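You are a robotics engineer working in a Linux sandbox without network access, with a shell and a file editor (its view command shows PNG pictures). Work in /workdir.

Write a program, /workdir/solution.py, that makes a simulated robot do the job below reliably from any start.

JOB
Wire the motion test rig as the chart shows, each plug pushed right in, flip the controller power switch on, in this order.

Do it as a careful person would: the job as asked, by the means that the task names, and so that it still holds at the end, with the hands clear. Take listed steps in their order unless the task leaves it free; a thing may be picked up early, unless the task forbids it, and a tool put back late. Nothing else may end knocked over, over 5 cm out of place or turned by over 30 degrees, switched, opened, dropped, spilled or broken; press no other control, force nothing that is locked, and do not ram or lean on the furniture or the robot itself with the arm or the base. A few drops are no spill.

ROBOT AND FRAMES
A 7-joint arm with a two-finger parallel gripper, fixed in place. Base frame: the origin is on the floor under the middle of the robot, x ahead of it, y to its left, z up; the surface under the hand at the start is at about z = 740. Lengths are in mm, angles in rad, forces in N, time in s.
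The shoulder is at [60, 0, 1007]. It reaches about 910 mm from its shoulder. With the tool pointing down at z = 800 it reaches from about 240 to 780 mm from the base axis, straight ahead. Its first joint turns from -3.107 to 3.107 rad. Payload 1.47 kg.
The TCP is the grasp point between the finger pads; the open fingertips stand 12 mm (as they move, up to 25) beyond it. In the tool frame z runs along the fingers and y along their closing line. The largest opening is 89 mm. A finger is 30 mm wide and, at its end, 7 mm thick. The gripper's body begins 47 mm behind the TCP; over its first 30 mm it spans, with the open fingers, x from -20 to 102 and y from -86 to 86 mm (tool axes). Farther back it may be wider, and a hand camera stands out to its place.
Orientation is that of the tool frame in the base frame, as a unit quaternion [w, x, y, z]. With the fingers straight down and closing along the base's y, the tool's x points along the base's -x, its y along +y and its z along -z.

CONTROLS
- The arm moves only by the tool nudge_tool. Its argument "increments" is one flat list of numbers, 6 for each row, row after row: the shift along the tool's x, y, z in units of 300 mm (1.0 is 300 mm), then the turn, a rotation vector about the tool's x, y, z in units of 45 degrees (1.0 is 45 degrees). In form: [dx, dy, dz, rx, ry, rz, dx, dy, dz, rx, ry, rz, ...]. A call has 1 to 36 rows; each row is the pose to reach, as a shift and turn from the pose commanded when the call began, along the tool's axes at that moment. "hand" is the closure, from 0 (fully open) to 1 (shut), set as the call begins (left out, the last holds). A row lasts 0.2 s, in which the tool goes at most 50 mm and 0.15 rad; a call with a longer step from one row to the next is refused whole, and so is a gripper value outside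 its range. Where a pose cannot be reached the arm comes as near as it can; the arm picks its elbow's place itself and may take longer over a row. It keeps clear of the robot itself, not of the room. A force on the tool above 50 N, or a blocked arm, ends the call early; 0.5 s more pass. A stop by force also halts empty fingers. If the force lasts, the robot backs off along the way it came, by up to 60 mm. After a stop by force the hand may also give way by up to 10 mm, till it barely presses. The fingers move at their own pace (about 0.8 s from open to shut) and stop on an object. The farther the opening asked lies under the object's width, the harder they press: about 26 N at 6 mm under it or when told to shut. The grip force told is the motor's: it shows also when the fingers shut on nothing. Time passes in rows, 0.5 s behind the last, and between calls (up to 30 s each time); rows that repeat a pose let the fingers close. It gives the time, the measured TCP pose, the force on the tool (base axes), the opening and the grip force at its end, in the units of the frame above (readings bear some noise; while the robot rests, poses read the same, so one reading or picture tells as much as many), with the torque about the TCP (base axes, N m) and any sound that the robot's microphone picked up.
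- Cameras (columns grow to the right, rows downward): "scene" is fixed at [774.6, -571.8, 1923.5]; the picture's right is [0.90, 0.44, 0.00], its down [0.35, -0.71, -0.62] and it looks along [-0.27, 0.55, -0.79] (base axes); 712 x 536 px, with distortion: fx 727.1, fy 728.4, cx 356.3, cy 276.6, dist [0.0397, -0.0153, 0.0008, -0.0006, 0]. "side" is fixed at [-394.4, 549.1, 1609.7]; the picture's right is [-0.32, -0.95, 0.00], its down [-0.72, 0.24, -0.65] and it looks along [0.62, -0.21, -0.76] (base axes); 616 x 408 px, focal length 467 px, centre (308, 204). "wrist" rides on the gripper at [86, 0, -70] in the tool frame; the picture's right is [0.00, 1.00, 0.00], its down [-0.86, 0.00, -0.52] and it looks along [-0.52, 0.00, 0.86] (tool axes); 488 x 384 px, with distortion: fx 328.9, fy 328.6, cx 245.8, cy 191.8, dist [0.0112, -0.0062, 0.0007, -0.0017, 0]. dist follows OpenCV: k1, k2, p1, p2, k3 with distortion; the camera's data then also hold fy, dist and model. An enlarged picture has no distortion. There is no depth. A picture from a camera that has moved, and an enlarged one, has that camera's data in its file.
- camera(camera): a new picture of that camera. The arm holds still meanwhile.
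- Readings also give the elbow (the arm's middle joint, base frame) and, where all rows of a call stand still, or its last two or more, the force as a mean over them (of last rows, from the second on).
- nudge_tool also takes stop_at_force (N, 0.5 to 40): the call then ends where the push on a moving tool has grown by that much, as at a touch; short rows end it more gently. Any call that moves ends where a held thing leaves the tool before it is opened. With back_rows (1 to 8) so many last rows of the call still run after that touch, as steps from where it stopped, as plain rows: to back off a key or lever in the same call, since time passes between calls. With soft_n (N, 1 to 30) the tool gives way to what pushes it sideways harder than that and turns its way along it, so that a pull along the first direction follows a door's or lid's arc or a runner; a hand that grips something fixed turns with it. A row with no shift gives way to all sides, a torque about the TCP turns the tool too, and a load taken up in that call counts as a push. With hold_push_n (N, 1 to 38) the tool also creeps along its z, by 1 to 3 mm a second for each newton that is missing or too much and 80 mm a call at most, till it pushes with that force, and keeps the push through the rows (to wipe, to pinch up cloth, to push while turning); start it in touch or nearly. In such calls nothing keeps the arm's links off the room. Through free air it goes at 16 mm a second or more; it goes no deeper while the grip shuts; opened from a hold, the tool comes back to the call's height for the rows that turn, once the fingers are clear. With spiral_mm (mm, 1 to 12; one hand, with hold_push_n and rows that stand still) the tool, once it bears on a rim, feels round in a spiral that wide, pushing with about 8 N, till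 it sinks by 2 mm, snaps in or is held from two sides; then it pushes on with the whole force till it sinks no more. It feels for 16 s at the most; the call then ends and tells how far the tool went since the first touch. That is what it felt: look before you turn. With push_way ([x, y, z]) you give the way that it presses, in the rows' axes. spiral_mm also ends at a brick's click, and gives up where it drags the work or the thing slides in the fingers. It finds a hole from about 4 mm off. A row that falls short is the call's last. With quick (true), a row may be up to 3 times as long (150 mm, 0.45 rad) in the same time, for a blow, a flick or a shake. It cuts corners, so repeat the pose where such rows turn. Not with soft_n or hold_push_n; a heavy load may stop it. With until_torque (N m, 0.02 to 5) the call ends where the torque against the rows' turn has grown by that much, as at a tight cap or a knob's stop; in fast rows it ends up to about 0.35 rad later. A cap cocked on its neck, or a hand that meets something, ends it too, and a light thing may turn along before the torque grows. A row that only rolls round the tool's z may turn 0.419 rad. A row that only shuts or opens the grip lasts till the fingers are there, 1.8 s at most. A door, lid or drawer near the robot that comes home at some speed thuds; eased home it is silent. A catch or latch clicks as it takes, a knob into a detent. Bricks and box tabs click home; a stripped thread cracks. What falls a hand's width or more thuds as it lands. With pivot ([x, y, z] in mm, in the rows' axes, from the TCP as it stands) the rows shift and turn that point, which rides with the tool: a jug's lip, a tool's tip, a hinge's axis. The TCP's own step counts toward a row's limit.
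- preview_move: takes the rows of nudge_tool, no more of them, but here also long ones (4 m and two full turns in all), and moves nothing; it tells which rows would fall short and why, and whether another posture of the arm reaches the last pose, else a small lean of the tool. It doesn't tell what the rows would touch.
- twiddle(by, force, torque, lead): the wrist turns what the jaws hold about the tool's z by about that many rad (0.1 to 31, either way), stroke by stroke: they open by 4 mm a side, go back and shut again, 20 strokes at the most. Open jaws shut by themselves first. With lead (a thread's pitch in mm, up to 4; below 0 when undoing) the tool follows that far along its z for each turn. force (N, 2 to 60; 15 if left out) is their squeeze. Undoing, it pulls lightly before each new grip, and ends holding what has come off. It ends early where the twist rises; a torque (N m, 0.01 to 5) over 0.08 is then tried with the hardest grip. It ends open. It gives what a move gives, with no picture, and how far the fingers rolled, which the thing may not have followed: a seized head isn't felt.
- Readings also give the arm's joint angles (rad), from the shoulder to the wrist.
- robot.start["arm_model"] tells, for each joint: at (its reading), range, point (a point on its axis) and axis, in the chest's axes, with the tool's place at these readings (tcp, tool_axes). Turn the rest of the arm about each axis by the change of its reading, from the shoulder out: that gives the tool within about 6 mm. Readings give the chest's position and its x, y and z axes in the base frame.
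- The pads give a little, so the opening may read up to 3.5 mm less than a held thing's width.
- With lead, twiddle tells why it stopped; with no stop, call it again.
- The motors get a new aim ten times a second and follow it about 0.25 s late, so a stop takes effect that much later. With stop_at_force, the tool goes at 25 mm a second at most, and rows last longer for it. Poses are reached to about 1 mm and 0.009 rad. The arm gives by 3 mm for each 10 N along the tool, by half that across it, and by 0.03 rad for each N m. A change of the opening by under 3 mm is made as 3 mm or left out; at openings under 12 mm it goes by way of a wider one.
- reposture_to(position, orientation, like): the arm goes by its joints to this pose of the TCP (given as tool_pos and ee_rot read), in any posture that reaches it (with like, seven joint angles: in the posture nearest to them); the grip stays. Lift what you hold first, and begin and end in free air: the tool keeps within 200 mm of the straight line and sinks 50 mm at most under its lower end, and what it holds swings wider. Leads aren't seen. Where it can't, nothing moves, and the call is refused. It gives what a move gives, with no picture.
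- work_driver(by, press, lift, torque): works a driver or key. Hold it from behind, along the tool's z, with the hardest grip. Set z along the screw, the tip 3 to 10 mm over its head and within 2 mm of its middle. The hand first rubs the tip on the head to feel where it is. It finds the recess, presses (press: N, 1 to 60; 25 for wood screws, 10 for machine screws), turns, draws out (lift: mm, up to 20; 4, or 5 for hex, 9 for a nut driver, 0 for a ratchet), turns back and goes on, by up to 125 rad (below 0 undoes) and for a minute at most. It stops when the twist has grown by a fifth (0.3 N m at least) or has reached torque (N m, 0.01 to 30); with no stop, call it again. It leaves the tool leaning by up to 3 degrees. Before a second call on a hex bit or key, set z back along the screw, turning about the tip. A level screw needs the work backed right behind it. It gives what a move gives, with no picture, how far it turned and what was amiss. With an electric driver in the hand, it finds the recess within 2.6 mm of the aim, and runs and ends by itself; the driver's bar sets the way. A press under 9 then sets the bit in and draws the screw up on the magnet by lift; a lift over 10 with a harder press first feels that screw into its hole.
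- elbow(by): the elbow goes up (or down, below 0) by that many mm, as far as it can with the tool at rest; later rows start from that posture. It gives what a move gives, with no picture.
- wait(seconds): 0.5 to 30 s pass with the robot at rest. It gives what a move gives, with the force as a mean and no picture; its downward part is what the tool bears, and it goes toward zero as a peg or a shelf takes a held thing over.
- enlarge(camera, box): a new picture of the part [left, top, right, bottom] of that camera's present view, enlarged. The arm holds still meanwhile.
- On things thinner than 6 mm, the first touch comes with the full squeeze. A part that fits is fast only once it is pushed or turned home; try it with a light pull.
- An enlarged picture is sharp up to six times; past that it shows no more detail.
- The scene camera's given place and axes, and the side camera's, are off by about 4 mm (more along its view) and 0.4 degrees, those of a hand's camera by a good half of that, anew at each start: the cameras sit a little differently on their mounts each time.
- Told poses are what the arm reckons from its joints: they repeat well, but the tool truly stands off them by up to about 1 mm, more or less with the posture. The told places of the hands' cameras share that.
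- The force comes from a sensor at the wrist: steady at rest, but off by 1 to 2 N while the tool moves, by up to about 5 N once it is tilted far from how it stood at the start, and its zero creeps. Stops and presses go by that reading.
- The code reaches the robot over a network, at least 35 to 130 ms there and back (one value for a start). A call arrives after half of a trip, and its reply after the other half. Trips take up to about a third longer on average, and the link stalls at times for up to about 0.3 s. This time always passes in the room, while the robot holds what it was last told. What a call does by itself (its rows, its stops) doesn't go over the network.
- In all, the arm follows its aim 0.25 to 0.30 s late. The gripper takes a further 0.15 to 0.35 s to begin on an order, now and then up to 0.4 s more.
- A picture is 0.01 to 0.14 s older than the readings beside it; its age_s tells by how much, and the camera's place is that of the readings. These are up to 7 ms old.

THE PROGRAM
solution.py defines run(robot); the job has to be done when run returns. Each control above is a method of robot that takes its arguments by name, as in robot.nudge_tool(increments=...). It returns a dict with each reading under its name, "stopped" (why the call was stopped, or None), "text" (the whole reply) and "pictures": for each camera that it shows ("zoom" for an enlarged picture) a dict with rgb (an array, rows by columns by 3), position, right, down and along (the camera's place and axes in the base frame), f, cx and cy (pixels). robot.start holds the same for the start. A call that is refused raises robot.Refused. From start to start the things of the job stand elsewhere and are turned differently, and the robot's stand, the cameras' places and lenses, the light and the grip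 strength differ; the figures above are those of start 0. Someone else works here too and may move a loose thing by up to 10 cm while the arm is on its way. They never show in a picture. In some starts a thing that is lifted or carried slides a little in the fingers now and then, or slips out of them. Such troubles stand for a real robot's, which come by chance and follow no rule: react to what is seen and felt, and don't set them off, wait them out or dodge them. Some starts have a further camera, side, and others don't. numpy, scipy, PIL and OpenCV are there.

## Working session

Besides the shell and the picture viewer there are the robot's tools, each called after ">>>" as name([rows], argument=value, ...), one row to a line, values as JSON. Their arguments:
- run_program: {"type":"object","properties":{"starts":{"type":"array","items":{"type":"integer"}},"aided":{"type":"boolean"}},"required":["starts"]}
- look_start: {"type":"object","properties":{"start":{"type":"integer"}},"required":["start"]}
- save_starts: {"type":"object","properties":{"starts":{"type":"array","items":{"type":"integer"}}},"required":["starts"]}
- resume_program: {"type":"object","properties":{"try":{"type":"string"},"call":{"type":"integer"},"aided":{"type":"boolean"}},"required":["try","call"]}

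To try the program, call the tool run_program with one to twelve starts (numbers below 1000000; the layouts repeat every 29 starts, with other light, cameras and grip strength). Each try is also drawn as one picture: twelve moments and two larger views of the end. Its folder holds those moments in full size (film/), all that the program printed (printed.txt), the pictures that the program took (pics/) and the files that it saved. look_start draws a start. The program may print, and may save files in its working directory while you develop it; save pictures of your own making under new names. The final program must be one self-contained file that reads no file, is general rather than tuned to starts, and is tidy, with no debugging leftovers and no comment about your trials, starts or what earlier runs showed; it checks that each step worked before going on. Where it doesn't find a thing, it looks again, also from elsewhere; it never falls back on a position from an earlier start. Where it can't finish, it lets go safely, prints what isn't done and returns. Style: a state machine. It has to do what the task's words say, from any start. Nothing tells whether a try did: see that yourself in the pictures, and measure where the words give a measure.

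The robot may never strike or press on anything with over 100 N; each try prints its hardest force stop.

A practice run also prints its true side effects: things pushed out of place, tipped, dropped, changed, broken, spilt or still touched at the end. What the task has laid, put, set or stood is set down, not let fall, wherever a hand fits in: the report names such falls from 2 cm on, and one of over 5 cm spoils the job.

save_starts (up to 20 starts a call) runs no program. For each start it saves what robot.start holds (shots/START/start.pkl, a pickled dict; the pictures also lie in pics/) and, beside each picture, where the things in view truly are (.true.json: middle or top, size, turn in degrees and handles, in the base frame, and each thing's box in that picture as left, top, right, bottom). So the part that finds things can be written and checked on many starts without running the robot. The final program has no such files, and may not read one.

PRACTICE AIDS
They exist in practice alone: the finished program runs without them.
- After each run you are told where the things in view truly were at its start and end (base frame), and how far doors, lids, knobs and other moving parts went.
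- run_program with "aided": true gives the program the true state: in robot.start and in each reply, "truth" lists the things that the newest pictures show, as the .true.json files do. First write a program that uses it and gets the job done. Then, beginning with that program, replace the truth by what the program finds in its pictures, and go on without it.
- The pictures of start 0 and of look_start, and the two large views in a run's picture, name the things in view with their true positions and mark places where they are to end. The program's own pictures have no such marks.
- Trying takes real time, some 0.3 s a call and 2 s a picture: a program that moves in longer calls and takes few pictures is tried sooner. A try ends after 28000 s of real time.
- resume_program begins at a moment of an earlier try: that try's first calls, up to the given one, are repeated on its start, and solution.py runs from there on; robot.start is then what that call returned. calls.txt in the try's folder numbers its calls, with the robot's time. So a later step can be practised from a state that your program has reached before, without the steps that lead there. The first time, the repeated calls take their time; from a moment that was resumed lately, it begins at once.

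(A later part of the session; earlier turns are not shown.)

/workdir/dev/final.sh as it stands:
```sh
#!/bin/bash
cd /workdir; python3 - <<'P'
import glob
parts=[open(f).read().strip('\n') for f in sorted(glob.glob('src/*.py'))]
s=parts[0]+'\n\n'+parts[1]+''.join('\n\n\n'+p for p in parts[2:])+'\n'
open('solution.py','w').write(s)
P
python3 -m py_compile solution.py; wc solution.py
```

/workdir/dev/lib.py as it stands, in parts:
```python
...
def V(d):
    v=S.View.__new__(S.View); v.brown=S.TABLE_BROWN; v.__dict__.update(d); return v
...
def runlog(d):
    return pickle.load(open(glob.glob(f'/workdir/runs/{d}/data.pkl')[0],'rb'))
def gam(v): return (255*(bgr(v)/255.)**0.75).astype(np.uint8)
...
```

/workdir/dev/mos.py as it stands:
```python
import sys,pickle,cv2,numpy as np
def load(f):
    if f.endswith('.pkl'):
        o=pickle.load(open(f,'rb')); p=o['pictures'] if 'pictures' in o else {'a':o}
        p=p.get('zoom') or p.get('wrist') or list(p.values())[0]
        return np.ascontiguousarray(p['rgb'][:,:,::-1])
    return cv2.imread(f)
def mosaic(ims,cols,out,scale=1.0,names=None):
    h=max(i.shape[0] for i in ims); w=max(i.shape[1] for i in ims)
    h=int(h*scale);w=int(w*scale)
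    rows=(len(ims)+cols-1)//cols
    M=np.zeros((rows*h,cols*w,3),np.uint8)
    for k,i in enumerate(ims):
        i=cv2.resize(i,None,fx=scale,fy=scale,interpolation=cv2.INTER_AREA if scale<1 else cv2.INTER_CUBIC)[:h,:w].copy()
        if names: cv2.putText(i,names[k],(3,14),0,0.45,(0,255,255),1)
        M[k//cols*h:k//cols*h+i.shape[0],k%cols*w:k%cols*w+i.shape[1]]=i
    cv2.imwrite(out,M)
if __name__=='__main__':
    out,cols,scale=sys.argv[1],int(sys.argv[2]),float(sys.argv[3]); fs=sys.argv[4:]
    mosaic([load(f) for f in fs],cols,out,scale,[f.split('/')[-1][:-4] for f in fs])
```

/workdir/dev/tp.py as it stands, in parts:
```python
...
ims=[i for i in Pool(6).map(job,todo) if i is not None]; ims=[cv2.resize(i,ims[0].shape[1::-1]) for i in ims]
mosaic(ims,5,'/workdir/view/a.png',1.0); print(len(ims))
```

>>> run_program(starts=[323,352,321,303,309,313,319,326,301,306,315,317])

```text
start 323: the program ran to its end; ended at 976 s after 531 calls; force stops 0; side effects: none; picture: runs/058_start323/film.png
truly, at the start (base frame, mm): red lead middle [36.0, 542.0, 746.0]; red plug middle [-101.0, 667.0, 747.0], turned 51.0 degrees; red plug middle [186.0, 434.0, 747.0], turned -129.0 degrees; green lead middle [106.0, 491.0, 747.0]; green plug middle [-52.0, 587.0, 747.0], turned 59.0 degrees; green plug middle [266.0, 397.0, 747.0], turned -121.0 degrees; blue lead middle [118.0, 408.0, 743.0]; blue plug middle [7.0, 555.0, 747.0], turned 37.0 degrees; blue plug middle [228.0, 262.0, 747.0], turned -143.0 degrees; white lead middle [530.0, 142.0, 744.0]; white plug middle [370.0, 233.0, 747.0], turned 68.0 degrees; white plug middle [672.0, 22.0, 747.0], turned -136.0 degrees; yellow lead middle [452.0, 260.0, 743.0]; yellow plug middle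 [352.0, 414.0, 747.0], turned 36.0 degrees; yellow plug middle [551.0, 104.0, 747.0], turned -141.0 degrees; controller power switch middle [448.0, 405.0, 818.0], turned to -0.0 degrees (shut 0.0, open 50.0)
truly, at the end (base frame, mm): red lead middle [257.0, 524.0, 792.0]; red plug middle [182.0, 622.0, 778.0], turned -43.0 degrees; red plug middle [305.0, 500.0, 778.0], turned -45.0 degrees; green lead middle [229.0, 443.0, 762.0]; green plug middle [244.0, 561.0, 778.0], turned -46.0 degrees; green plug middle [336.0, 469.0, 778.0], turned -45.0 degrees; blue lead middle [355.0, 319.0, 758.0]; blue plug middle [365.0, 436.0, 777.0], turned -45.0 degrees; blue plug middle [485.0, 318.0, 778.0], turned -45.0 degrees; white lead middle [408.0, 274.0, 759.0]; white plug middle [398.0, 407.0, 778.0], turned -45.0 degrees; white plug middle [539.0, 266.0, 778.0], turned -45.0 degrees; yellow lead middle [453.0, 238.0, 758.0]; yellow plug middle [430.0, 376.0, 778.0], turned -45.0 degrees; yellow plug middle [589.0, 217.0, 778.0], turned -45.0 degrees; controller power switch middle [456.0, 413.0, 818.0], turned to 50.0 degrees (shut 0.0, open 50.0)
truly, parts that move: controller power switch turns from 0 (shut) to 50 (open) degrees: -0 at the start, -0 to 50 on the way, 50 at the end
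the controller is switched on
976 {'survey': 16, 'insert': 10, 'lay_aside': 2, 'tug': 2, 'turn_over': 1, 'reseat': 1} {'controller FAN': 0.25, 'controller X': 2.25}

start 352: the program ran to its end; ended at 846 s after 444 calls; force stops 0; side effects: none; picture: runs/058_start352/film.png
truly, at the start (base frame, mm): red lead middle [36.0, 542.0, 746.0]; red plug middle [-101.0, 667.0, 747.0], turned 51.0 degrees; red plug middle [186.0, 434.0, 747.0], turned -129.0 degrees; green lead middle [106.0, 491.0, 747.0]; green plug middle [-52.0, 587.0, 747.0], turned 59.0 degrees; green plug middle [266.0, 397.0, 747.0], turned -121.0 degrees; blue lead middle [118.0, 408.0, 743.0]; blue plug middle [7.0, 555.0, 747.0], turned 37.0 degrees; blue plug middle [228.0, 262.0, 747.0], turned -143.0 degrees; white lead middle [530.0, 142.0, 744.0]; white plug middle [370.0, 233.0, 747.0], turned 68.0 degrees; white plug middle [672.0, 23.0, 747.0], turned -136.0 degrees; yellow lead middle [451.0, 260.0, 743.0]; yellow plug middle [352.0, 415.0, 747.0], turned 36.0 degrees; yellow plug middle [551.0, 104.0, 747.0], turned -141.0 degrees; controller power switch middle [448.0, 405.0, 818.0], turned to -0.0 degrees (shut 0.0, open 50.0)
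truly, at the end (base frame, mm): red lead middle [193.0, 490.0, 763.0]; red plug middle [182.0, 622.0, 778.0], turned -43.0 degrees; red plug middle [305.0, 500.0, 778.0], turned -45.0 degrees; green lead middle [226.0, 445.0, 761.0]; green plug middle [244.0, 561.0, 778.0], turned -46.0 degrees; green plug middle [336.0, 469.0, 778.0], turned -45.0 degrees; blue lead middle [354.0, 320.0, 758.0]; blue plug middle [365.0, 437.0, 778.0], turned -46.0 degrees; blue plug middle [484.0, 318.0, 778.0], turned -45.0 degrees; white lead middle [408.0, 274.0, 759.0]; white plug middle [398.0, 407.0, 778.0], turned -45.0 degrees; white plug middle [539.0, 266.0, 778.0], turned -45.0 degrees; yellow lead middle [452.0, 238.0, 758.0]; yellow plug middle [429.0, 376.0, 778.0], turned -45.0 degrees; yellow plug middle [588.0, 217.0, 778.0], turned -45.0 degrees; controller power switch middle [456.0, 414.0, 818.0], turned to 50.0 degrees (shut 0.0, open 50.0)
truly, parts that move: controller power switch turns from 0 (shut) to 50 (open) degrees: -0 at the start, -0 to 50 on the way, 50 at the end
the controller is switched on
846 {'survey': 14, 'insert': 10, 'lay_aside': 1, 'tug': 1, 'turn_over': 1} {'controller FAN': 0.25, 'controller X': 1.5}

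start 321: the program ran to its end; ended at 824 s after 453 calls; force stops 0; side effects: none; picture: runs/058_start321/film.png
truly, at the start (base frame, mm): red lead middle [255.0, 421.0, 743.0]; red plug middle [91.0, 507.0, 747.0], turned 63.0 degrees; red plug middle [418.0, 334.0, 747.0], turned -118.0 degrees; green lead middle [165.0, 436.0, 743.0]; green plug middle [50.0, 581.0, 747.0], turned 38.0 degrees; green plug middle [280.0, 291.0, 747.0], turned -142.0 degrees; blue lead middle [319.0, 538.0, 743.0]; blue plug middle [211.0, 684.0, 747.0], turned 38.0 degrees; blue plug middle [437.0, 396.0, 747.0], turned -142.0 degrees; white lead middle [484.0, 309.0, 743.0]; white plug middle [342.0, 427.0, 747.0], turned 50.0 degrees; white plug middle [626.0, 191.0, 747.0], turned -131.0 degrees; yellow lead middle [564.0, 162.0, 743.0]; yellow plug middle [495.0, 331.0, 747.0], turned 17.0 degrees; yellow plug middle [648.0, -2.0, 747.0], turned -156.0 degrees; controller power switch middle [518.0, 405.0, 818.0], turned to -0.0 degrees (shut 0.0, open 50.0)
truly, at the end (base frame, mm): red lead middle [274.0, 491.0, 755.0]; red plug middle [252.0, 623.0, 778.0], turned -44.0 degrees; red plug middle [376.0, 499.0, 778.0], turned -43.0 degrees; green lead middle [290.0, 451.0, 759.0]; green plug middle [314.0, 561.0, 778.0], turned -46.0 degrees; green plug middle [406.0, 469.0, 778.0], turned -45.0 degrees; blue lead middle [425.0, 386.0, 763.0]; blue plug middle [436.0, 437.0, 778.0], turned -47.0 degrees; blue plug middle [554.0, 318.0, 778.0], turned -47.0 degrees; white lead middle [487.0, 268.0, 757.0]; white plug middle [469.0, 407.0, 778.0], turned -45.0 degrees; white plug middle [610.0, 266.0, 778.0], turned -45.0 degrees; yellow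 lead middle [524.0, 239.0, 760.0]; yellow plug middle [500.0, 376.0, 778.0], turned -45.0 degrees; yellow plug middle [659.0, 217.0, 778.0], turned -45.0 degrees; controller power switch middle [527.0, 414.0, 818.0], turned to 50.0 degrees (shut 0.0, open 50.0)
truly, parts that move: controller power switch turns from 0 (shut) to 50 (open) degrees: -0 at the start, -0 to 50 on the way, 50 at the end
the controller is switched on
823 {'survey': 12, 'insert': 12, 'tug': 1, 'reseat': 1} {'controller STOP': 0.5}

start 303: the program ran to its end; ended at 770 s after 419 calls; force stops 0; side effects: none; picture: runs/058_start303/film.png
truly, at the start (base frame, mm): red lead middle [150.0, 417.0, 743.0]; red plug middle [13.0, 542.0, 747.0], turned 47.0 degrees; red plug middle [286.0, 292.0, 747.0], turned -133.0 degrees; green lead middle [254.0, 505.0, 744.0]; green plug middle [95.0, 598.0, 747.0], turned 60.0 degrees; green plug middle [415.0, 413.0, 747.0], turned -120.0 degrees; blue lead middle [252.0, 589.0, 743.0]; blue plug middle [170.0, 753.0, 747.0], turned 27.0 degrees; blue plug middle [339.0, 428.0, 748.0], turned -150.0 degrees; white lead middle [560.0, 215.0, 744.0]; white plug middle [431.0, 344.0, 747.0], turned 44.0 degrees; white plug middle [684.0, 79.0, 747.0], turned -139.0 degrees; yellow lead middle [609.0, 170.0, 744.0]; yellow plug middle [462.0, 282.0, 747.0], turned 50.0 degrees; yellow plug middle [761.0, 65.0, 747.0], turned -123.0 degrees; controller power switch middle [554.0, 370.0, 818.0], turned to -0.0 degrees (shut 0.0, open 50.0)
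truly, at the end (base frame, mm): red lead middle [285.0, 461.0, 761.0]; red plug middle [288.0, 587.0, 777.0], turned -45.0 degrees; red plug middle [411.0, 465.0, 778.0], turned -45.0 degrees; green lead middle [327.0, 415.0, 760.0]; green plug middle [350.0, 525.0, 778.0], turned -45.0 degrees; green plug middle [442.0, 433.0, 778.0], turned -45.0 degrees; blue lead middle [464.0, 281.0, 759.0]; blue plug middle [472.0, 401.0, 778.0], turned -45.0 degrees; blue plug middle [590.0, 282.0, 777.0], turned -45.0 degrees; white lead middle [516.0, 239.0, 758.0]; white plug middle [504.0, 371.0, 778.0], turned -45.0 degrees; white plug middle [645.0, 231.0, 778.0], turned -45.0 degrees; yellow lead middle [565.0, 201.0, 761.0]; yellow plug middle [536.0, 340.0, 778.0], turned -45.0 degrees; yellow plug middle [694.0, 181.0, 778.0], turned -45.0 degrees; controller power switch middle [562.0, 378.0, 818.0], turned to 50.0 degrees (shut 0.0, open 50.0)
truly, parts that move: controller power switch turns from 0 (shut) to 50 (open) degrees: -0 at the start, -0 to 50 on the way, 50 at the end
the controller is switched on
769 {'survey': 13, 'insert': 10, 'turn_over': 1, 'lay_aside': 1} {'Y motor': 1, 'X motor': 1.25}

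start 309: the program ran to its end; ended at 741 s after 399 calls; force stops 0; side effects: none; picture: runs/058_start309/film.png
truly, at the start (base frame, mm): red lead middle [56.0, 438.0, 743.0]; red plug middle [-74.0, 570.0, 747.0], turned 45.0 degrees; red plug middle [186.0, 307.0, 747.0], turned -135.0 degrees; green lead middle [233.0, 477.0, 744.0]; green plug middle [131.0, 631.0, 747.0], turned 34.0 degrees; green plug middle [335.0, 323.0, 747.0], turned -146.0 degrees; blue lead middle [152.0, 544.0, 744.0]; blue plug middle [2.0, 650.0, 747.0], turned 55.0 degrees; blue plug middle [301.0, 438.0, 747.0], turned -126.0 degrees; white lead middle [397.0, 119.0, 743.0]; white plug middle [260.0, 243.0, 747.0], turned 48.0 degrees; white plug middle [534.0, -6.0, 747.0], turned -132.0 degrees; yellow lead middle [517.0, 213.0, 743.0]; yellow plug middle [378.0, 335.0, 747.0], turned 49.0 degrees; yellow plug middle [657.0, 91.0, 747.0], turned -131.0 degrees; controller power switch middle [483.0, 370.0, 818.0], turned to -0.0 degrees (shut 0.0, open 50.0)
truly, at the end (base frame, mm): red lead middle [215.0, 461.0, 761.0]; red plug middle [217.0, 588.0, 778.0], turned -45.0 degrees; red plug middle [340.0, 465.0, 778.0], turned -45.0 degrees; green lead middle [270.0, 402.0, 762.0]; green plug middle [279.0, 525.0, 778.0], turned 136.0 degrees; green plug middle [371.0, 434.0, 778.0], turned 135.0 degrees; blue lead middle [379.0, 313.0, 765.0]; blue plug middle [400.0, 401.0, 778.0], turned -48.0 degrees; blue plug middle [519.0, 283.0, 778.0], turned -48.0 degrees; white lead middle [443.0, 239.0, 760.0]; white plug middle [434.0, 372.0, 778.0], turned -45.0 degrees; white plug middle [574.0, 231.0, 778.0], turned -45.0 degrees; yellow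 lead middle [488.0, 202.0, 758.0]; yellow plug middle [465.0, 340.0, 778.0], turned -45.0 degrees; yellow plug middle [624.0, 181.0, 778.0], turned -45.0 degrees; controller power switch middle [491.0, 378.0, 818.0], turned to 50.0 degrees (shut 0.0, open 50.0)
truly, parts that move: controller power switch turns from 0 (shut) to 50 (open) degrees: -0 at the start, -0 to 50 on the way, 50 at the end
the controller is switched on
741 {'survey': 12, 'insert': 10, 'let_go': 1} {'controller Y': 1}

start 313: the program ran to its end; ended at 670 s after 376 calls; force stops 0; side effects: none; picture: runs/058_start313/film.png
truly, at the start (base frame, mm): red lead middle [259.0, 438.0, 744.0]; red plug middle [124.0, 561.0, 747.0], turned 47.0 degrees; red plug middle [392.0, 313.0, 747.0], turned -134.0 degrees; green lead middle [282.0, 415.0, 744.0]; green plug middle [177.0, 562.0, 747.0], turned 42.0 degrees; green plug middle [380.0, 261.0, 747.0], turned -144.0 degrees; blue lead middle [280.0, 573.0, 743.0]; blue plug middle [131.0, 679.0, 747.0], turned 55.0 degrees; blue plug middle [430.0, 468.0, 747.0], turned -125.0 degrees; white lead middle [663.0, 109.0, 744.0]; white plug middle [590.0, 278.0, 747.0], turned 28.0 degrees; white plug middle [755.0, -47.0, 747.0], turned -135.0 degrees; yellow lead middle [599.0, 200.0, 743.0]; yellow plug middle [468.0, 333.0, 747.0], turned 42.0 degrees; yellow plug middle [734.0, 71.0, 747.0], turned -139.0 degrees; controller power switch middle [589.0, 405.0, 818.0], turned to -0.0 degrees (shut 0.0, open 50.0)
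truly, at the end (base frame, mm): red lead middle [367.0, 498.0, 764.0]; red plug middle [323.0, 623.0, 778.0], turned -43.0 degrees; red plug middle [446.0, 500.0, 778.0], turned -44.0 degrees; green lead middle [404.0, 449.0, 769.0]; green plug middle [385.0, 561.0, 778.0], turned -45.0 degrees; green plug middle [477.0, 469.0, 778.0], turned -45.0 degrees; blue lead middle [502.0, 314.0, 759.0]; blue plug middle [507.0, 436.0, 777.0], turned -45.0 degrees; blue plug middle [626.0, 318.0, 777.0], turned -45.0 degrees; white lead middle [549.0, 274.0, 759.0]; white plug middle [540.0, 407.0, 778.0], turned -45.0 degrees; white plug middle [680.0, 266.0, 778.0], turned -45.0 degrees; yellow lead middle [596.0, 237.0, 758.0]; yellow plug middle [571.0, 376.0, 778.0], turned -45.0 degrees; yellow plug middle [730.0, 217.0, 778.0], turned -45.0 degrees; controller power switch middle [597.0, 414.0, 818.0], turned to 50.0 degrees (shut 0.0, open 50.0)
truly, parts that move: controller power switch turns from 0 (shut) to 50 (open) degrees: -0 at the start, -0 to 50 on the way, 50 at the end
the controller is switched on
669 {'survey': 11, 'insert': 10} {}

start 319: the program ran to its end; ended at 745 s after 386 calls; force stops 0; side effects: none; picture: runs/058_start319/film.png
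truly, at the start (base frame, mm): red lead middle [228.0, 438.0, 743.0]; red plug middle [83.0, 552.0, 747.0], turned 52.0 degrees; red plug middle [374.0, 323.0, 747.0], turned -128.0 degrees; green lead middle [88.0, 407.0, 743.0]; green plug middle [-26.0, 553.0, 747.0], turned 38.0 degrees; green plug middle [202.0, 261.0, 747.0], turned -142.0 degrees; blue lead middle [204.0, 584.0, 743.0]; blue plug middle [102.0, 736.0, 747.0], turned 34.0 degrees; blue plug middle [305.0, 431.0, 747.0], turned -146.0 degrees; white lead middle [520.0, 54.0, 743.0]; white plug middle [389.0, 185.0, 747.0], turned 46.0 degrees; white plug middle [656.0, -72.0, 747.0], turned -134.0 degrees; yellow lead middle [454.0, 227.0, 743.0]; yellow plug middle [365.0, 389.0, 747.0], turned 29.0 degrees; yellow plug middle [544.0, 64.0, 747.0], turned -151.0 degrees; controller power switch middle [483.0, 370.0, 818.0], turned to -0.0 degrees (shut 0.0, open 50.0)
truly, at the end (base frame, mm): red lead middle [215.0, 462.0, 758.0]; red plug middle [217.0, 587.0, 778.0], turned -44.0 degrees; red plug middle [340.0, 465.0, 778.0], turned -45.0 degrees; green lead middle [255.0, 416.0, 759.0]; green plug middle [279.0, 525.0, 778.0], turned -45.0 degrees; green plug middle [371.0, 434.0, 778.0], turned -45.0 degrees; blue lead middle [391.0, 283.0, 758.0]; blue plug middle [401.0, 401.0, 778.0], turned -45.0 degrees; blue plug middle [520.0, 282.0, 778.0], turned -45.0 degrees; white lead middle [443.0, 239.0, 760.0]; white plug middle [434.0, 372.0, 778.0], turned -45.0 degrees; white plug middle [574.0, 231.0, 778.0], turned -45.0 degrees; yellow lead middle [489.0, 202.0, 758.0]; yellow plug middle [465.0, 340.0, 778.0], turned -45.0 degrees; yellow plug middle [624.0, 181.0, 778.0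], turned -45.0 degrees; controller power switch middle [491.0, 378.0, 818.0], turned to 50.0 degrees (shut 0.0, open 50.0)
truly, parts that move: controller power switch turns from 0 (shut) to 50 (open) degrees: -0 at the start, -0 to 50 on the way, 50 at the end
the controller is switched on
745 {'survey': 12, 'insert': 10, 'lay_aside': 1} {'controller FAN': 0.25}

start 326: the program ran to its end; ended at 677 s after 372 calls; force stops 0; side effects: none; picture: runs/058_start326/film.png
truly, at the start (base frame, mm): red lead middle [280.0, 406.0, 743.0]; red plug middle [140.0, 518.0, 747.0], turned 61.0 degrees; red plug middle [409.0, 280.0, 747.0], turned -130.0 degrees; green lead middle [209.0, 435.0, 743.0]; green plug middle [93.0, 577.0, 747.0], turned 40.0 degrees; green plug middle [326.0, 292.0, 747.0], turned -139.0 degrees; blue lead middle [311.0, 543.0, 743.0]; blue plug middle [196.0, 686.0, 747.0], turned 39.0 degrees; blue plug middle [426.0, 400.0, 747.0], turned -141.0 degrees; white lead middle [605.0, 86.0, 743.0]; white plug middle [472.0, 215.0, 747.0], turned 46.0 degrees; white plug middle [738.0, -44.0, 747.0], turned -134.0 degrees; yellow lead middle [639.0, 214.0, 743.0]; yellow plug middle [490.0, 323.0, 747.0], turned 54.0 degrees; yellow plug middle [789.0, 104.0, 747.0], turned -126.0 degrees; controller power switch middle [589.0, 405.0, 818.0], turned to -0.0 degrees (shut 0.0, open 50.0)
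truly, at the end (base frame, mm): red lead middle [320.0, 497.0, 758.0]; red plug middle [323.0, 623.0, 778.0], turned -45.0 degrees; red plug middle [446.0, 500.0, 778.0], turned -45.0 degrees; green lead middle [361.0, 451.0, 759.0]; green plug middle [385.0, 561.0, 778.0], turned -45.0 degrees; green plug middle [477.0, 469.0, 778.0], turned -45.0 degrees; blue lead middle [502.0, 315.0, 758.0]; blue plug middle [507.0, 436.0, 777.0], turned -45.0 degrees; blue plug middle [626.0, 318.0, 778.0], turned -45.0 degrees; white lead middle [549.0, 274.0, 760.0]; white plug middle [540.0, 407.0, 778.0], turned -45.0 degrees; white plug middle [680.0, 266.0, 778.0], turned -45.0 degrees; yellow lead middle [594.0, 237.0, 758.0]; yellow plug middle [571.0, 376.0, 778.0], turned -45.0 degrees; yellow plug middle [730.0, 217.0, 778.0], turned -45.0 degrees; controller power switch middle [597.0, 414.0, 818.0], turned to 50.0 degrees (shut 0.0, open 50.0)
truly, parts that move: controller power switch turns from 0 (shut) to 50 (open) degrees: -0 at the start, -0 to 50 on the way, 50 at the end
the controller is switched on
677 {'survey': 11, 'insert': 10} {}

start 301: the program ran to its end; ended at 844 s after 458 calls; force stops 0; side effects: none; picture: runs/058_start301/film.png
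truly, at the start (base frame, mm): red lead middle [398.0, 295.0, 743.0]; red plug middle [368.0, 477.0, 747.0], turned 9.0 degrees; red plug middle [429.0, 112.0, 747.0], turned -170.0 degrees; green lead middle [440.0, 360.0, 743.0]; green plug middle [446.0, 545.0, 747.0], turned -2.0 degrees; green plug middle [434.0, 175.0, 747.0], turned 178.0 degrees; blue lead middle [543.0, 263.0, 743.0]; blue plug middle [535.0, 446.0, 747.0], turned 3.0 degrees; blue plug middle [552.0, 80.0, 747.0], turned -177.0 degrees; white lead middle [484.0, -45.0, 744.0]; white plug middle [482.0, 141.0, 747.0], turned 3.0 degrees; white plug middle [504.0, -229.0, 747.0], turned -177.0 degrees; yellow lead middle [471.0, -147.0, 743.0]; yellow plug middle [498.0, 36.0, 747.0], turned -8.0 degrees; yellow plug middle [444.0, -331.0, 747.0], turned 172.0 degrees; controller power switch middle [603.0, 70.0, 818.0], turned to -0.0 degrees (shut 0.0, open 50.0)
truly, at the end (base frame, mm): red lead middle [477.0, 325.0, 761.0]; red plug middle [569.0, 412.0, 778.0], turned -90.0 degrees; red plug middle [569.0, 238.0, 778.0], turned -90.0 degrees; green lead middle [474.0, 264.0, 758.0]; green plug middle [569.0, 324.0, 778.0], turned -90.0 degrees; green plug middle [569.0, 194.0, 778.0], turned -90.0 degrees; blue lead middle [474.0, 68.0, 757.0]; blue plug middle [567.0, 150.0, 778.0], turned -90.0 degrees; blue plug middle [567.0, -18.0, 777.0], turned -90.0 degrees; white lead middle [481.0, 6.0, 759.0]; white plug middle [569.0, 106.0, 778.0], turned -90.0 degrees; white plug middle [569.0, -93.0, 778.0], turned -90.0 degrees; yellow lead middle [488.0, -53.0, 758.0]; yellow plug middle [569.0, 62.0, 778.0], turned -90.0 degrees; yellow plug middle [569.0, -163.0, 778.0],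 turned -90.0 degrees; controller power switch middle [615.0, 70.0, 818.0], turned to 50.0 degrees (shut 0.0, open 50.0)
truly, parts that move: controller power switch turns from 0 (shut) to 50 (open) degrees: -0 at the start, -0 to 50 on the way, 50 at the end
the controller is switched on
843 {'survey': 14, 'lay_aside': 2, 'insert': 10, 'tug': 1, 'haul': 1} {'fan': 2.25, 'controller X': 0.25}

start 306: the program ran to its end; ended at 721 s after 390 calls; force stops 0; side effects: none; picture: runs/058_start306/film.png
truly, at the start (base frame, mm): red lead middle [70.0, 460.0, 743.0]; red plug middle [-62.0, 589.0, 747.0], turned 46.0 degrees; red plug middle [202.0, 331.0, 747.0], turned -134.0 degrees; green lead middle [205.0, 473.0, 743.0]; green plug middle [65.0, 594.0, 747.0], turned 49.0 degrees; green plug middle [345.0, 353.0, 747.0], turned -131.0 degrees; blue lead middle [189.0, 598.0, 743.0]; blue plug middle [68.0, 735.0, 747.0], turned 41.0 degrees; blue plug middle [310.0, 460.0, 747.0], turned -139.0 degrees; white lead middle [407.0, 155.0, 743.0]; white plug middle [294.0, 302.0, 747.0], turned 37.0 degrees; white plug middle [520.0, 7.0, 747.0], turned -143.0 degrees; yellow lead middle [536.0, 229.0, 743.0]; yellow plug middle [429.0, 380.0, 747.0], turned 35.0 degrees; yellow plug middle [644.0, 78.0, 747.0], turned -145.0 degrees; controller power switch middle [483.0, 441.0, 818.0], turned to -0.0 degrees (shut 0.0, open 50.0)
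truly, at the end (base frame, mm): red lead middle [215.0, 531.0, 762.0]; red plug middle [217.0, 658.0, 778.0], turned -45.0 degrees; red plug middle [340.0, 535.0, 778.0], turned -45.0 degrees; green lead middle [253.0, 488.0, 758.0]; green plug middle [279.0, 596.0, 778.0], turned -45.0 degrees; green plug middle [371.0, 504.0, 778.0], turned -45.0 degrees; blue lead middle [430.0, 395.0, 761.0]; blue plug middle [401.0, 472.0, 778.0], turned -45.0 degrees; blue plug middle [519.0, 353.0, 778.0], turned -46.0 degrees; white lead middle [443.0, 310.0, 759.0]; white plug middle [434.0, 442.0, 778.0], turned -45.0 degrees; white plug middle [574.0, 302.0, 778.0], turned -45.0 degrees; yellow lead middle [488.0, 273.0, 758.0]; yellow plug middle [465.0, 411.0, 778.0], turned -45.0 degrees; yellow plug middle [624.0, 252.0, 778.0], turned -45.0 degrees; controller power switch middle [491.0, 449.0, 818.0], turned to 50.0 degrees (shut 0.0, open 50.0)
truly, parts that move: controller power switch turns from 0 (shut) to 50 (open) degrees: -0 at the start, -0 to 50 on the way, 50 at the end
the controller is switched on
721 {'survey': 12, 'insert': 10, 'let_go': 1} {'controller Y': 1}

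start 315: the program ran to its end; ended at 700 s after 405 calls; force stops 0; side effects: none; picture: runs/058_start315/film.png
truly, at the start (base frame, mm): red lead middle [74.0, 452.0, 744.0]; red plug middle [-83.0, 549.0, 747.0], turned 58.0 degrees; red plug middle [232.0, 355.0, 747.0], turned -122.0 degrees; green lead middle [66.0, 489.0, 743.0]; green plug middle [-20.0, 653.0, 747.0], turned 28.0 degrees; green plug middle [152.0, 325.0, 747.0], turned -152.0 degrees; blue lead middle [134.0, 600.0, 743.0]; blue plug middle [19.0, 743.0, 747.0], turned 39.0 degrees; blue plug middle [248.0, 457.0, 747.0], turned -141.0 degrees; white lead middle [429.0, 282.0, 743.0]; white plug middle [296.0, 411.0, 747.0], turned 46.0 degrees; white plug middle [562.0, 153.0, 747.0], turned -134.0 degrees; yellow lead middle [470.0, 183.0, 743.0]; yellow plug middle [334.0, 308.0, 747.0], turned 47.0 degrees; yellow plug middle [607.0, 57.0, 747.0], turned -133.0 degrees; controller power switch middle [412.0, 441.0, 818.0], turned to -0.0 degrees (shut 0.0, open 50.0)
truly, at the end (base frame, mm): red lead middle [143.0, 530.0, 760.0]; red plug middle [146.0, 658.0, 778.0], turned -45.0 degrees; red plug middle [269.0, 535.0, 778.0], turned -46.0 degrees; green lead middle [186.0, 493.0, 759.0]; green plug middle [208.0, 596.0, 778.0], turned -45.0 degrees; green plug middle [300.0, 504.0, 778.0], turned -44.0 degrees; blue lead middle [325.0, 350.0, 758.0]; blue plug middle [330.0, 472.0, 778.0], turned -45.0 degrees; blue plug middle [449.0, 353.0, 778.0], turned -45.0 degrees; white lead middle [378.0, 308.0, 759.0]; white plug middle [363.0, 442.0, 778.0], turned -45.0 degrees; white plug middle [504.0, 302.0, 778.0], turned -45.0 degrees; yellow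 lead middle [417.0, 272.0, 760.0]; yellow plug middle [394.0, 411.0, 778.0], turned -45.0 degrees; yellow plug middle [553.0, 252.0, 778.0], turned -45.0 degrees; controller power switch middle [420.0, 449.0, 818.0], turned to 50.0 degrees (shut 0.0, open 50.0)
truly, parts that move: controller power switch turns from 0 (shut) to 50 (open) degrees: -0 at the start, -0 to 50 on the way, 50 at the end
the controller is switched on
700 {'survey': 11, 'insert': 10, 'reseat': 1} {}

start 317: the program ran to its end; ended at 826 s after 456 calls; force stops 0; side effects: none; picture: runs/058_start317/film.png
truly, at the start (base frame, mm): red lead middle [66.0, 559.0, 743.0]; red plug middle [-50.0, 703.0, 747.0], turned 39.0 degrees; red plug middle [181.0, 415.0, 747.0], turned -141.0 degrees; green lead middle [229.0, 609.0, 743.0]; green plug middle [127.0, 764.0, 747.0], turned 33.0 degrees; green plug middle [331.0, 455.0, 747.0], turned -147.0 degrees; blue lead middle [157.0, 547.0, 743.0]; blue plug middle [19.0, 668.0, 747.0], turned 49.0 degrees; blue plug middle [294.0, 427.0, 747.0], turned -131.0 degrees; white lead middle [463.0, 209.0, 743.0]; white plug middle [360.0, 363.0, 747.0], turned 34.0 degrees; white plug middle [566.0, 54.0, 747.0], turned -146.0 degrees; yellow lead middle [563.0, 304.0, 743.0]; yellow plug middle [417.0, 418.0, 747.0], turned 52.0 degrees; yellow plug middle [709.0, 190.0, 747.0], turned -128.0 degrees; controller power switch middle [483.0, 511.0, 818.0], turned to -0.0 degrees (shut 0.0, open 50.0)
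truly, at the end (base frame, mm): red lead middle [214.0, 603.0, 761.0]; red plug middle [217.0, 729.0, 778.0], turned -44.0 degrees; red plug middle [340.0, 606.0, 778.0], turned -45.0 degrees; green lead middle [254.0, 557.0, 758.0]; green plug middle [279.0, 667.0, 778.0], turned -45.0 degrees; green plug middle [371.0, 575.0, 778.0], turned -45.0 degrees; blue lead middle [395.0, 421.0, 759.0]; blue plug middle [401.0, 543.0, 778.0], turned -45.0 degrees; blue plug middle [520.0, 424.0, 778.0], turned -45.0 degrees; white lead middle [444.0, 380.0, 760.0]; white plug middle [434.0, 513.0, 778.0], turned -45.0 degrees; white plug middle [574.0, 372.0, 778.0], turned -45.0 degrees; yellow lead middle [489.0, 347.0, 762.0]; yellow plug middle [465.0, 482.0, 778.0], turned -45.0 degrees; yellow plug middle [624.0, 323.0, 778.0], turned -45.0 degrees; controller power switch middle [491.0, 520.0, 818.0], turned to 50.0 degrees (shut 0.0, open 50.0)
truly, parts that move: controller power switch turns from 0 (shut) to 50 (open) degrees: -0 at the start, -0 to 50 on the way, 50 at the end
the controller is switched on
826 {'survey': 13, 'insert': 10, 'tug': 2, 'reseat': 1} {'controller PROBE': 1.0}
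```

```bash
cd /workdir && dev/sum.sh 058_start309 058_start321 058_start323 058_start301 | cut -c1-400; cd dev; python3 - <<'E'
from lib import *
ims=[]
for r in ('058_start309','058_start321','058_start323'):
  G=[e for e in runlog(r) if e[0]=='gap'][-10:]
  for e in G:
    if e[4] in(('controller FAN','fan','controller STOP') if r[-3:]!='323' else ('X motor','controller X','controller FAN')):
        im=gam(V(e[2])); cv2.putText(im,f'{r} {e[1]} {e[4]}',(4,14),0,0.5,(0,255,255),1); ims.append(im)
mosaic(ims,3,'/workdir/view/a.png',0.8)
E
```

```text
== 058_start309
#24 bed probe w14.1 ok | PROBE w14.1 ok | fan g(p0.12,o21,c0.5) w14.1 ok | FAN g(o24,l6,c1.5) w14.1 ok | Y motor w14.8 ok | Y w14.8 #199:let_go
#210 X motor w15.2 ok | X w14.8 ok | Y w14.8 ok | end stop w14.1 ok | STOP w14.1 ok | 701s inspect 2.0 1.75 2.75 2.5 2.75 2.75 2.0 2.75 2.25 3.0
#387 715s flip_switch
#398 738s finish
== 058_start321
#22 fan g(r0.2,l1.6,c0.8) w14.0 ok | FAN w14.0 ok | X w14.8 ok | X motor g(p0.12,o21,c0.5) w14.8 ok | end stop w14.5 ok | bed probe w14.0 ok | PROBE g(o24,l6,c1.5) w14.0 F[0.0,-2.8] F[-0.1,-7.6] F[-0.3,-4.4] ok | Y motor w14.8 ok | STOP(0.0) #313:tug ([161,-87],[14,-105],0,by,[-157,-65]) PT2.8
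#338 Y w14.8 ok | STOP w14.0 ok | 747s inspect 3.25 3.0 3.25 4.75 3.5 3.25 3.5 3.25 3.5 3.5 #413:reseat F[-0.3,0.9]
#425 786s inspect 3.25 3.25 3.25 3.5 3.25 3.25 3.25 3.25 3.25 3.5
#441 797s flip_switch
#452 820s finish
== 058_start323
#23 end stop w13.9 ok | PROBE g(r-0.2,l1.6,c0.8) w13.9 ok | STOP w13.9 ok | bed probe w13.9 ok | fan w13.9 ok | FAN(0.93) g(o21,s-16,l6,c5.4) w13.9 #203:lay_aside
#218 Y w14.8 ok | Y motor g(p0.12,o24,l6,c1.7) w14.8 ok | FAN(0.92) g(o24,l6,c1.5) w13.9 ok | X motor w14.8 ok | X #353:tug ([62,-70],[207,-76],64,by,[157,-65]) PF20.0
#372 X g(o21,s-16,l6,c6.4) w14.8 #381:lay_aside
#395 X #397:tug ([67,-75],[157,-64],0,by,[157,-65]) PF20.0
#419 X g(o21,s-16,l6,c5.5) w13.9 #430:turn_over
#449 X w14.8 ok | 900s inspect 3.75 4.0 4.0 4.25 4.0 4.25 4.0 5.0 5.0 4.75 #491:reseat F[0.7,1.8]
#502 937s inspect 4.0 4.0 3.75 4.0 4.5 4.75 4.5 4.5 4.5 4.75
#520 951s flip_switch
#530 973s finish
== 058_start301
#25 fan g(p0.22,r0.28,l1.52,c1.6) w14.8 q0.61 dp-0.452 #39:lay_aside
#54 end stop w14.0 ok | STOP w14.0 ok | PROBE w14.0 ok | bed probe w14.0 ok | FAN w14.0 ok | Y w14.8 ok | Y motor w14.8 ok | X(0.97) g(o21,s-16,c3.9) w14.8 #295:lay_aside
#312 X w15.2 ok | X motor w14.8 ok | fan(0.0) #382:tug #382:haul PT3.2
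#406 fan w14.0 dp0.295 ok | 806s inspect 3.0 3.0 3.25 3.25 3.0 2.75 3.25 3.0 3.25 3.25
#445 817s flip_switch
#457 840s finish
```

View /workdir/view/a.png

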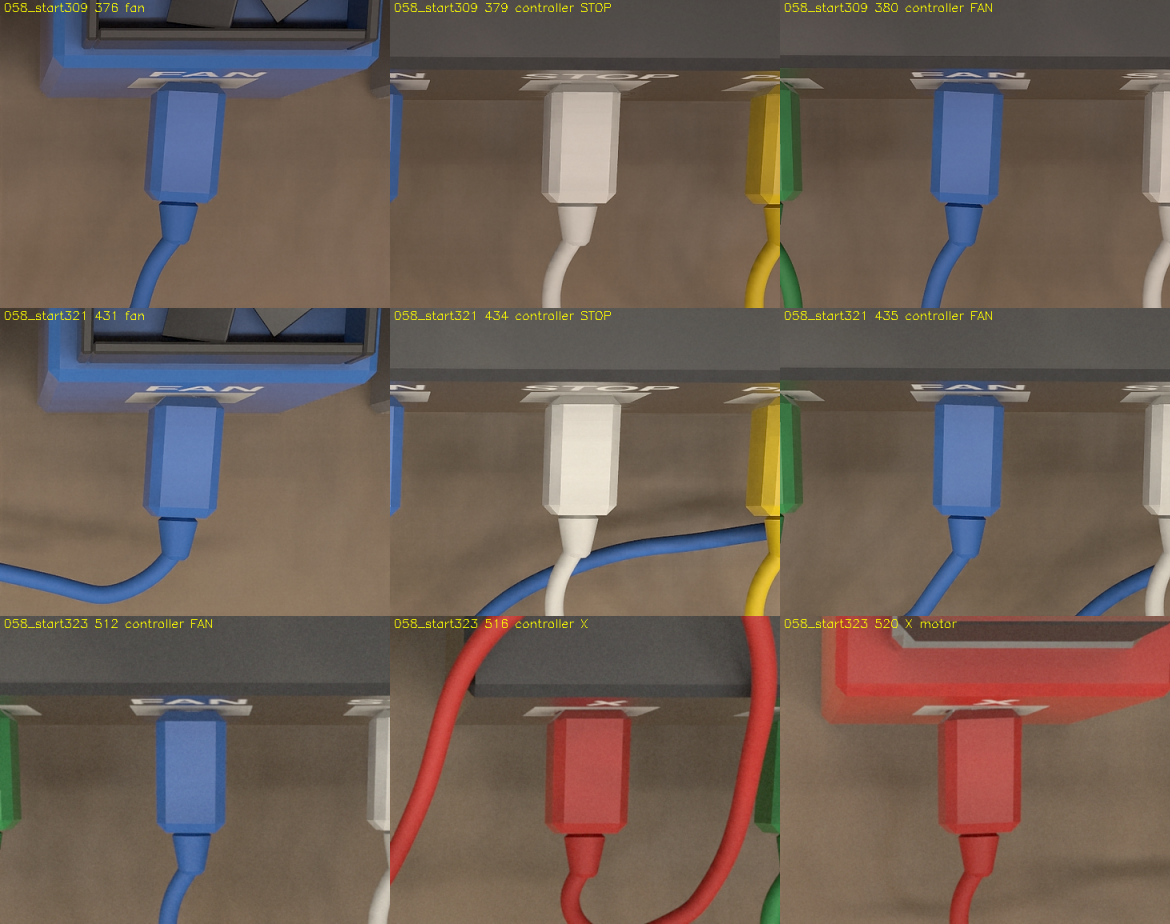

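View /workdir/runs/058_start323/film.png

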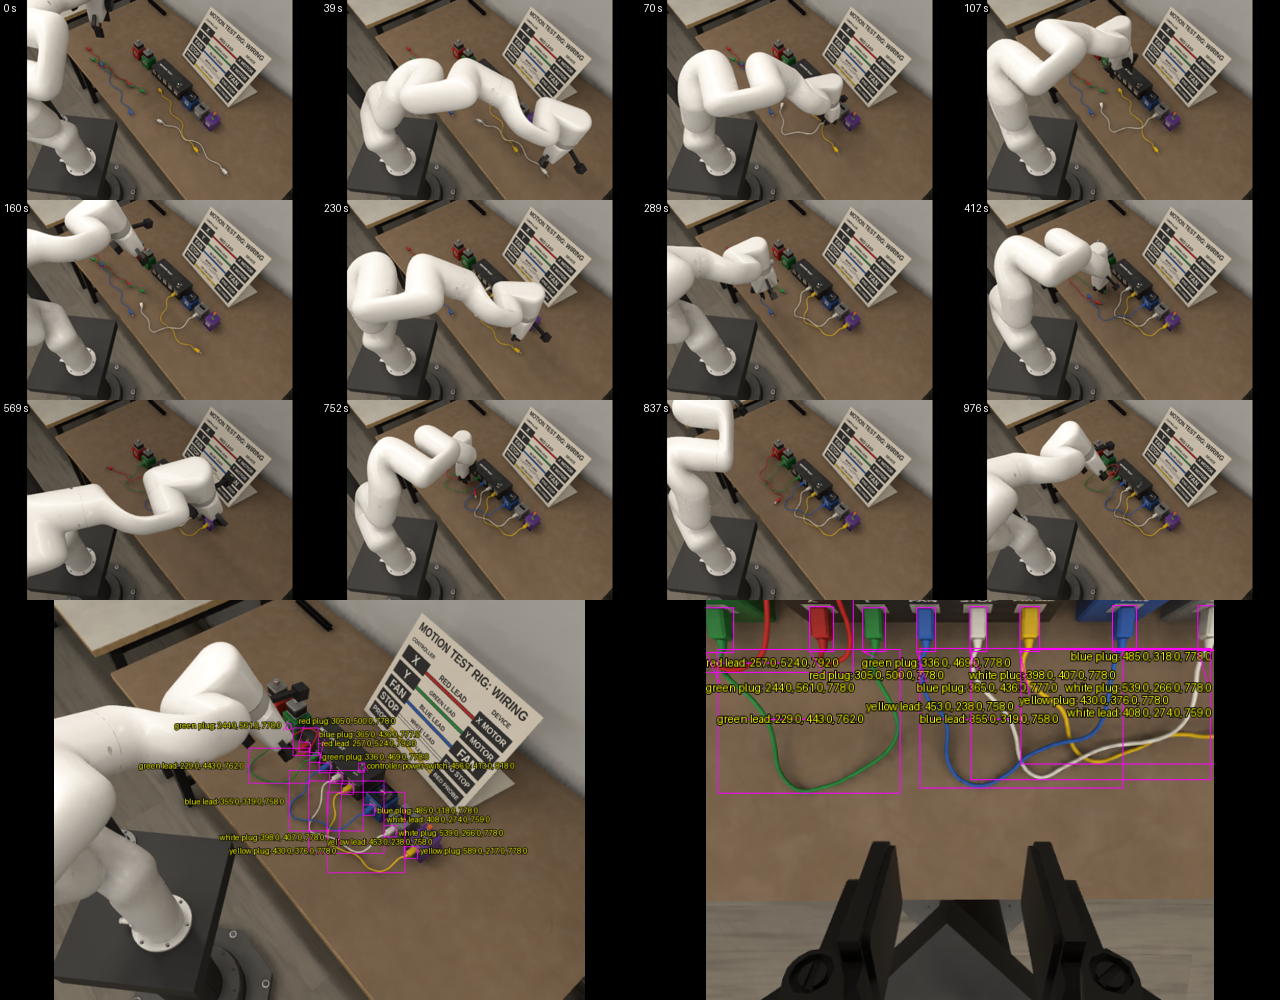

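```bash
cd /workdir && dev/final.sh && grep -n "open(\|pickle\|truth\|debug\|TODO\|print(" solution.py; sed -n 1,55p solution.py; tail -40 solution.py; python3 -c "
print([(s,s%29) for s in range(500,529)])"
```

```text
 1802 10575 88211 solution.py
1624:        print(f"{self.plug.colour} plug is in {self.socket}")
1789:                print(f"not done: {colour} plug into {socket}")
1790:        print("the controller is switched on" if self.switched else "not done: power switch")
1801:            print(f"{state.__name__} broke off: {error}")
"""Wire the motion test rig as its chart shows, then switch the controller on.

Lengths are in mm, angles in rad, forces in N.  Rig coordinates are (u, v, z):
u runs to the left along the row of sockets, v into the rig, z is the height.
"""
import functools
import itertools
from collections import Counter
from dataclasses import dataclass, field, replace

import cv2
import numpy as np
from scipy import ndimage
from scipy.optimize import least_squares, minimize
from scipy.sparse.csgraph import dijkstra
from scipy.spatial import ConvexHull, distance_matrix
from scipy.spatial.transform import Rotation

UP = np.array([0.0, 0.0, 1.0])
TABLE_Z = 740.0
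TABLE_BROWN = np.array([125.0, 100.0, 76.0])

# The chart: each lead joins a controller socket and a device.  The numbers say
# about where those sockets lie along the rig, measured from the power switch.
CHART = {
    "red": (("controller X", 168), ("X motor", 342)),
    "green": (("controller Y", 124), ("Y motor", 254)),
    "blue": (("controller FAN", 80), ("fan", -88)),
    "white": (("controller STOP", 36), ("end stop", -163)),
    "yellow": (("controller PROBE", -8), ("bed probe", -233)),
}
SOCKET_COLOUR = {name: colour for colour, ends in CHART.items() for name, _ in ends}
HOUSINGS = {"red": 342, "green": 254, "blue": -88, "purple": -233}
SOCKET_Z = TABLE_Z + 38.0
PLATE_HALF = (12.0, 10.0)


# A plug's own frame: x toward the tip, origin in the middle of the body's front face.
PLUG_WIDTH = {"red": 15.0, "green": 15.0, "blue": 14.0, "white": 14.0, "yellow": 14.0}
TIPS = {    # length, half width, half height
    "red": (14.0, 5.8, 4.0), "green": (14.0, 5.8, 4.0), "blue": (10.0, 2.65, 2.65),
    "white": (15.0, 1.65, 1.65), "yellow": (15.0, 1.65, 1.65)}
SQUARE_TIPPED = ("red", "green")
PLUG_LENGTH, PLUG_HEIGHT, PLUG_CHAMFER, SLEEVE_LENGTH = 24.0, 14.0, 2.0, 8.0
LYING_Z = TABLE_Z + PLUG_HEIGHT / 2


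# ---------------------------------------------------------------- geometry

def unit(v):
    v = np.asarray(v, float)
    return v / np.linalg.norm(v)


def wrap(angle):
        """Push the lever over with a finger's inner face, then feel that it stays there."""
        arm, rig = self.arm, self.rig

        def place(v, height=101):
            return rig.world([0, v, TABLE_Z + height])

        arm.travel(at_height(arm.position, TRAVEL_Z), arm.axes)
        arm.set_opening(44)
        if (arm.travel(place(25, TRAVEL_Z - TABLE_Z), tool_axes(rig.heading - np.pi / 2))
                and arm.move(place(25), step=10, stop_at_force=5)):
            arm.move(place(53), step=2, stop_at_force=38)
            arm.move(place(38), step=5)
            touched = not arm.move(place(60), step=1.5, stop_at_force=3)
            self.switched = touched and rig.local(arm.position)[1] > 49
            arm.move(place(40), step=5)
        self.withdraw()
        return self.flip_switch if not self.switched and self.again("switch", 2) else self.finish

    def finish(self):
        if self.rig is not None:
            self.arm.travel(self.rig.world([50, -165, SURVEY_Z - 100]), tool_axes(self.rig.heading, 0.35))
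        return self.report

    def report(self):
        for socket, colour in SOCKET_COLOUR.items():
            if socket not in self.filled:
                print(f"not done: {colour} plug into {socket}")
        print("the controller is switched on" if self.switched else "not done: power switch")
        return None


def run(robot):
    job = Job(robot)
    state = job.find_rig
    while state is not None:
        try:
            state = state()
        except Exception as error:    # a refused call, or a picture that nothing could be fitted to
            print(f"{state.__name__} broke off: {error}")
            state = job.recover if job.again("error", MAX_ERRORS) else job.report
[(500, 7), (501, 8), (502, 9), (503, 10), (504, 11), (505, 12), (506, 13), (507, 14), (508, 15), (509, 16), (510, 17), (511, 18), (512, 19), (513, 20), (514, 21), (515, 22), (516, 23), (517, 24), (518, 25), (519, 26), (520, 27), (521, 28), (522, 0), (523, 1), (524, 2), (525, 3), (526, 4), (527, 5), (528, 6)]
```

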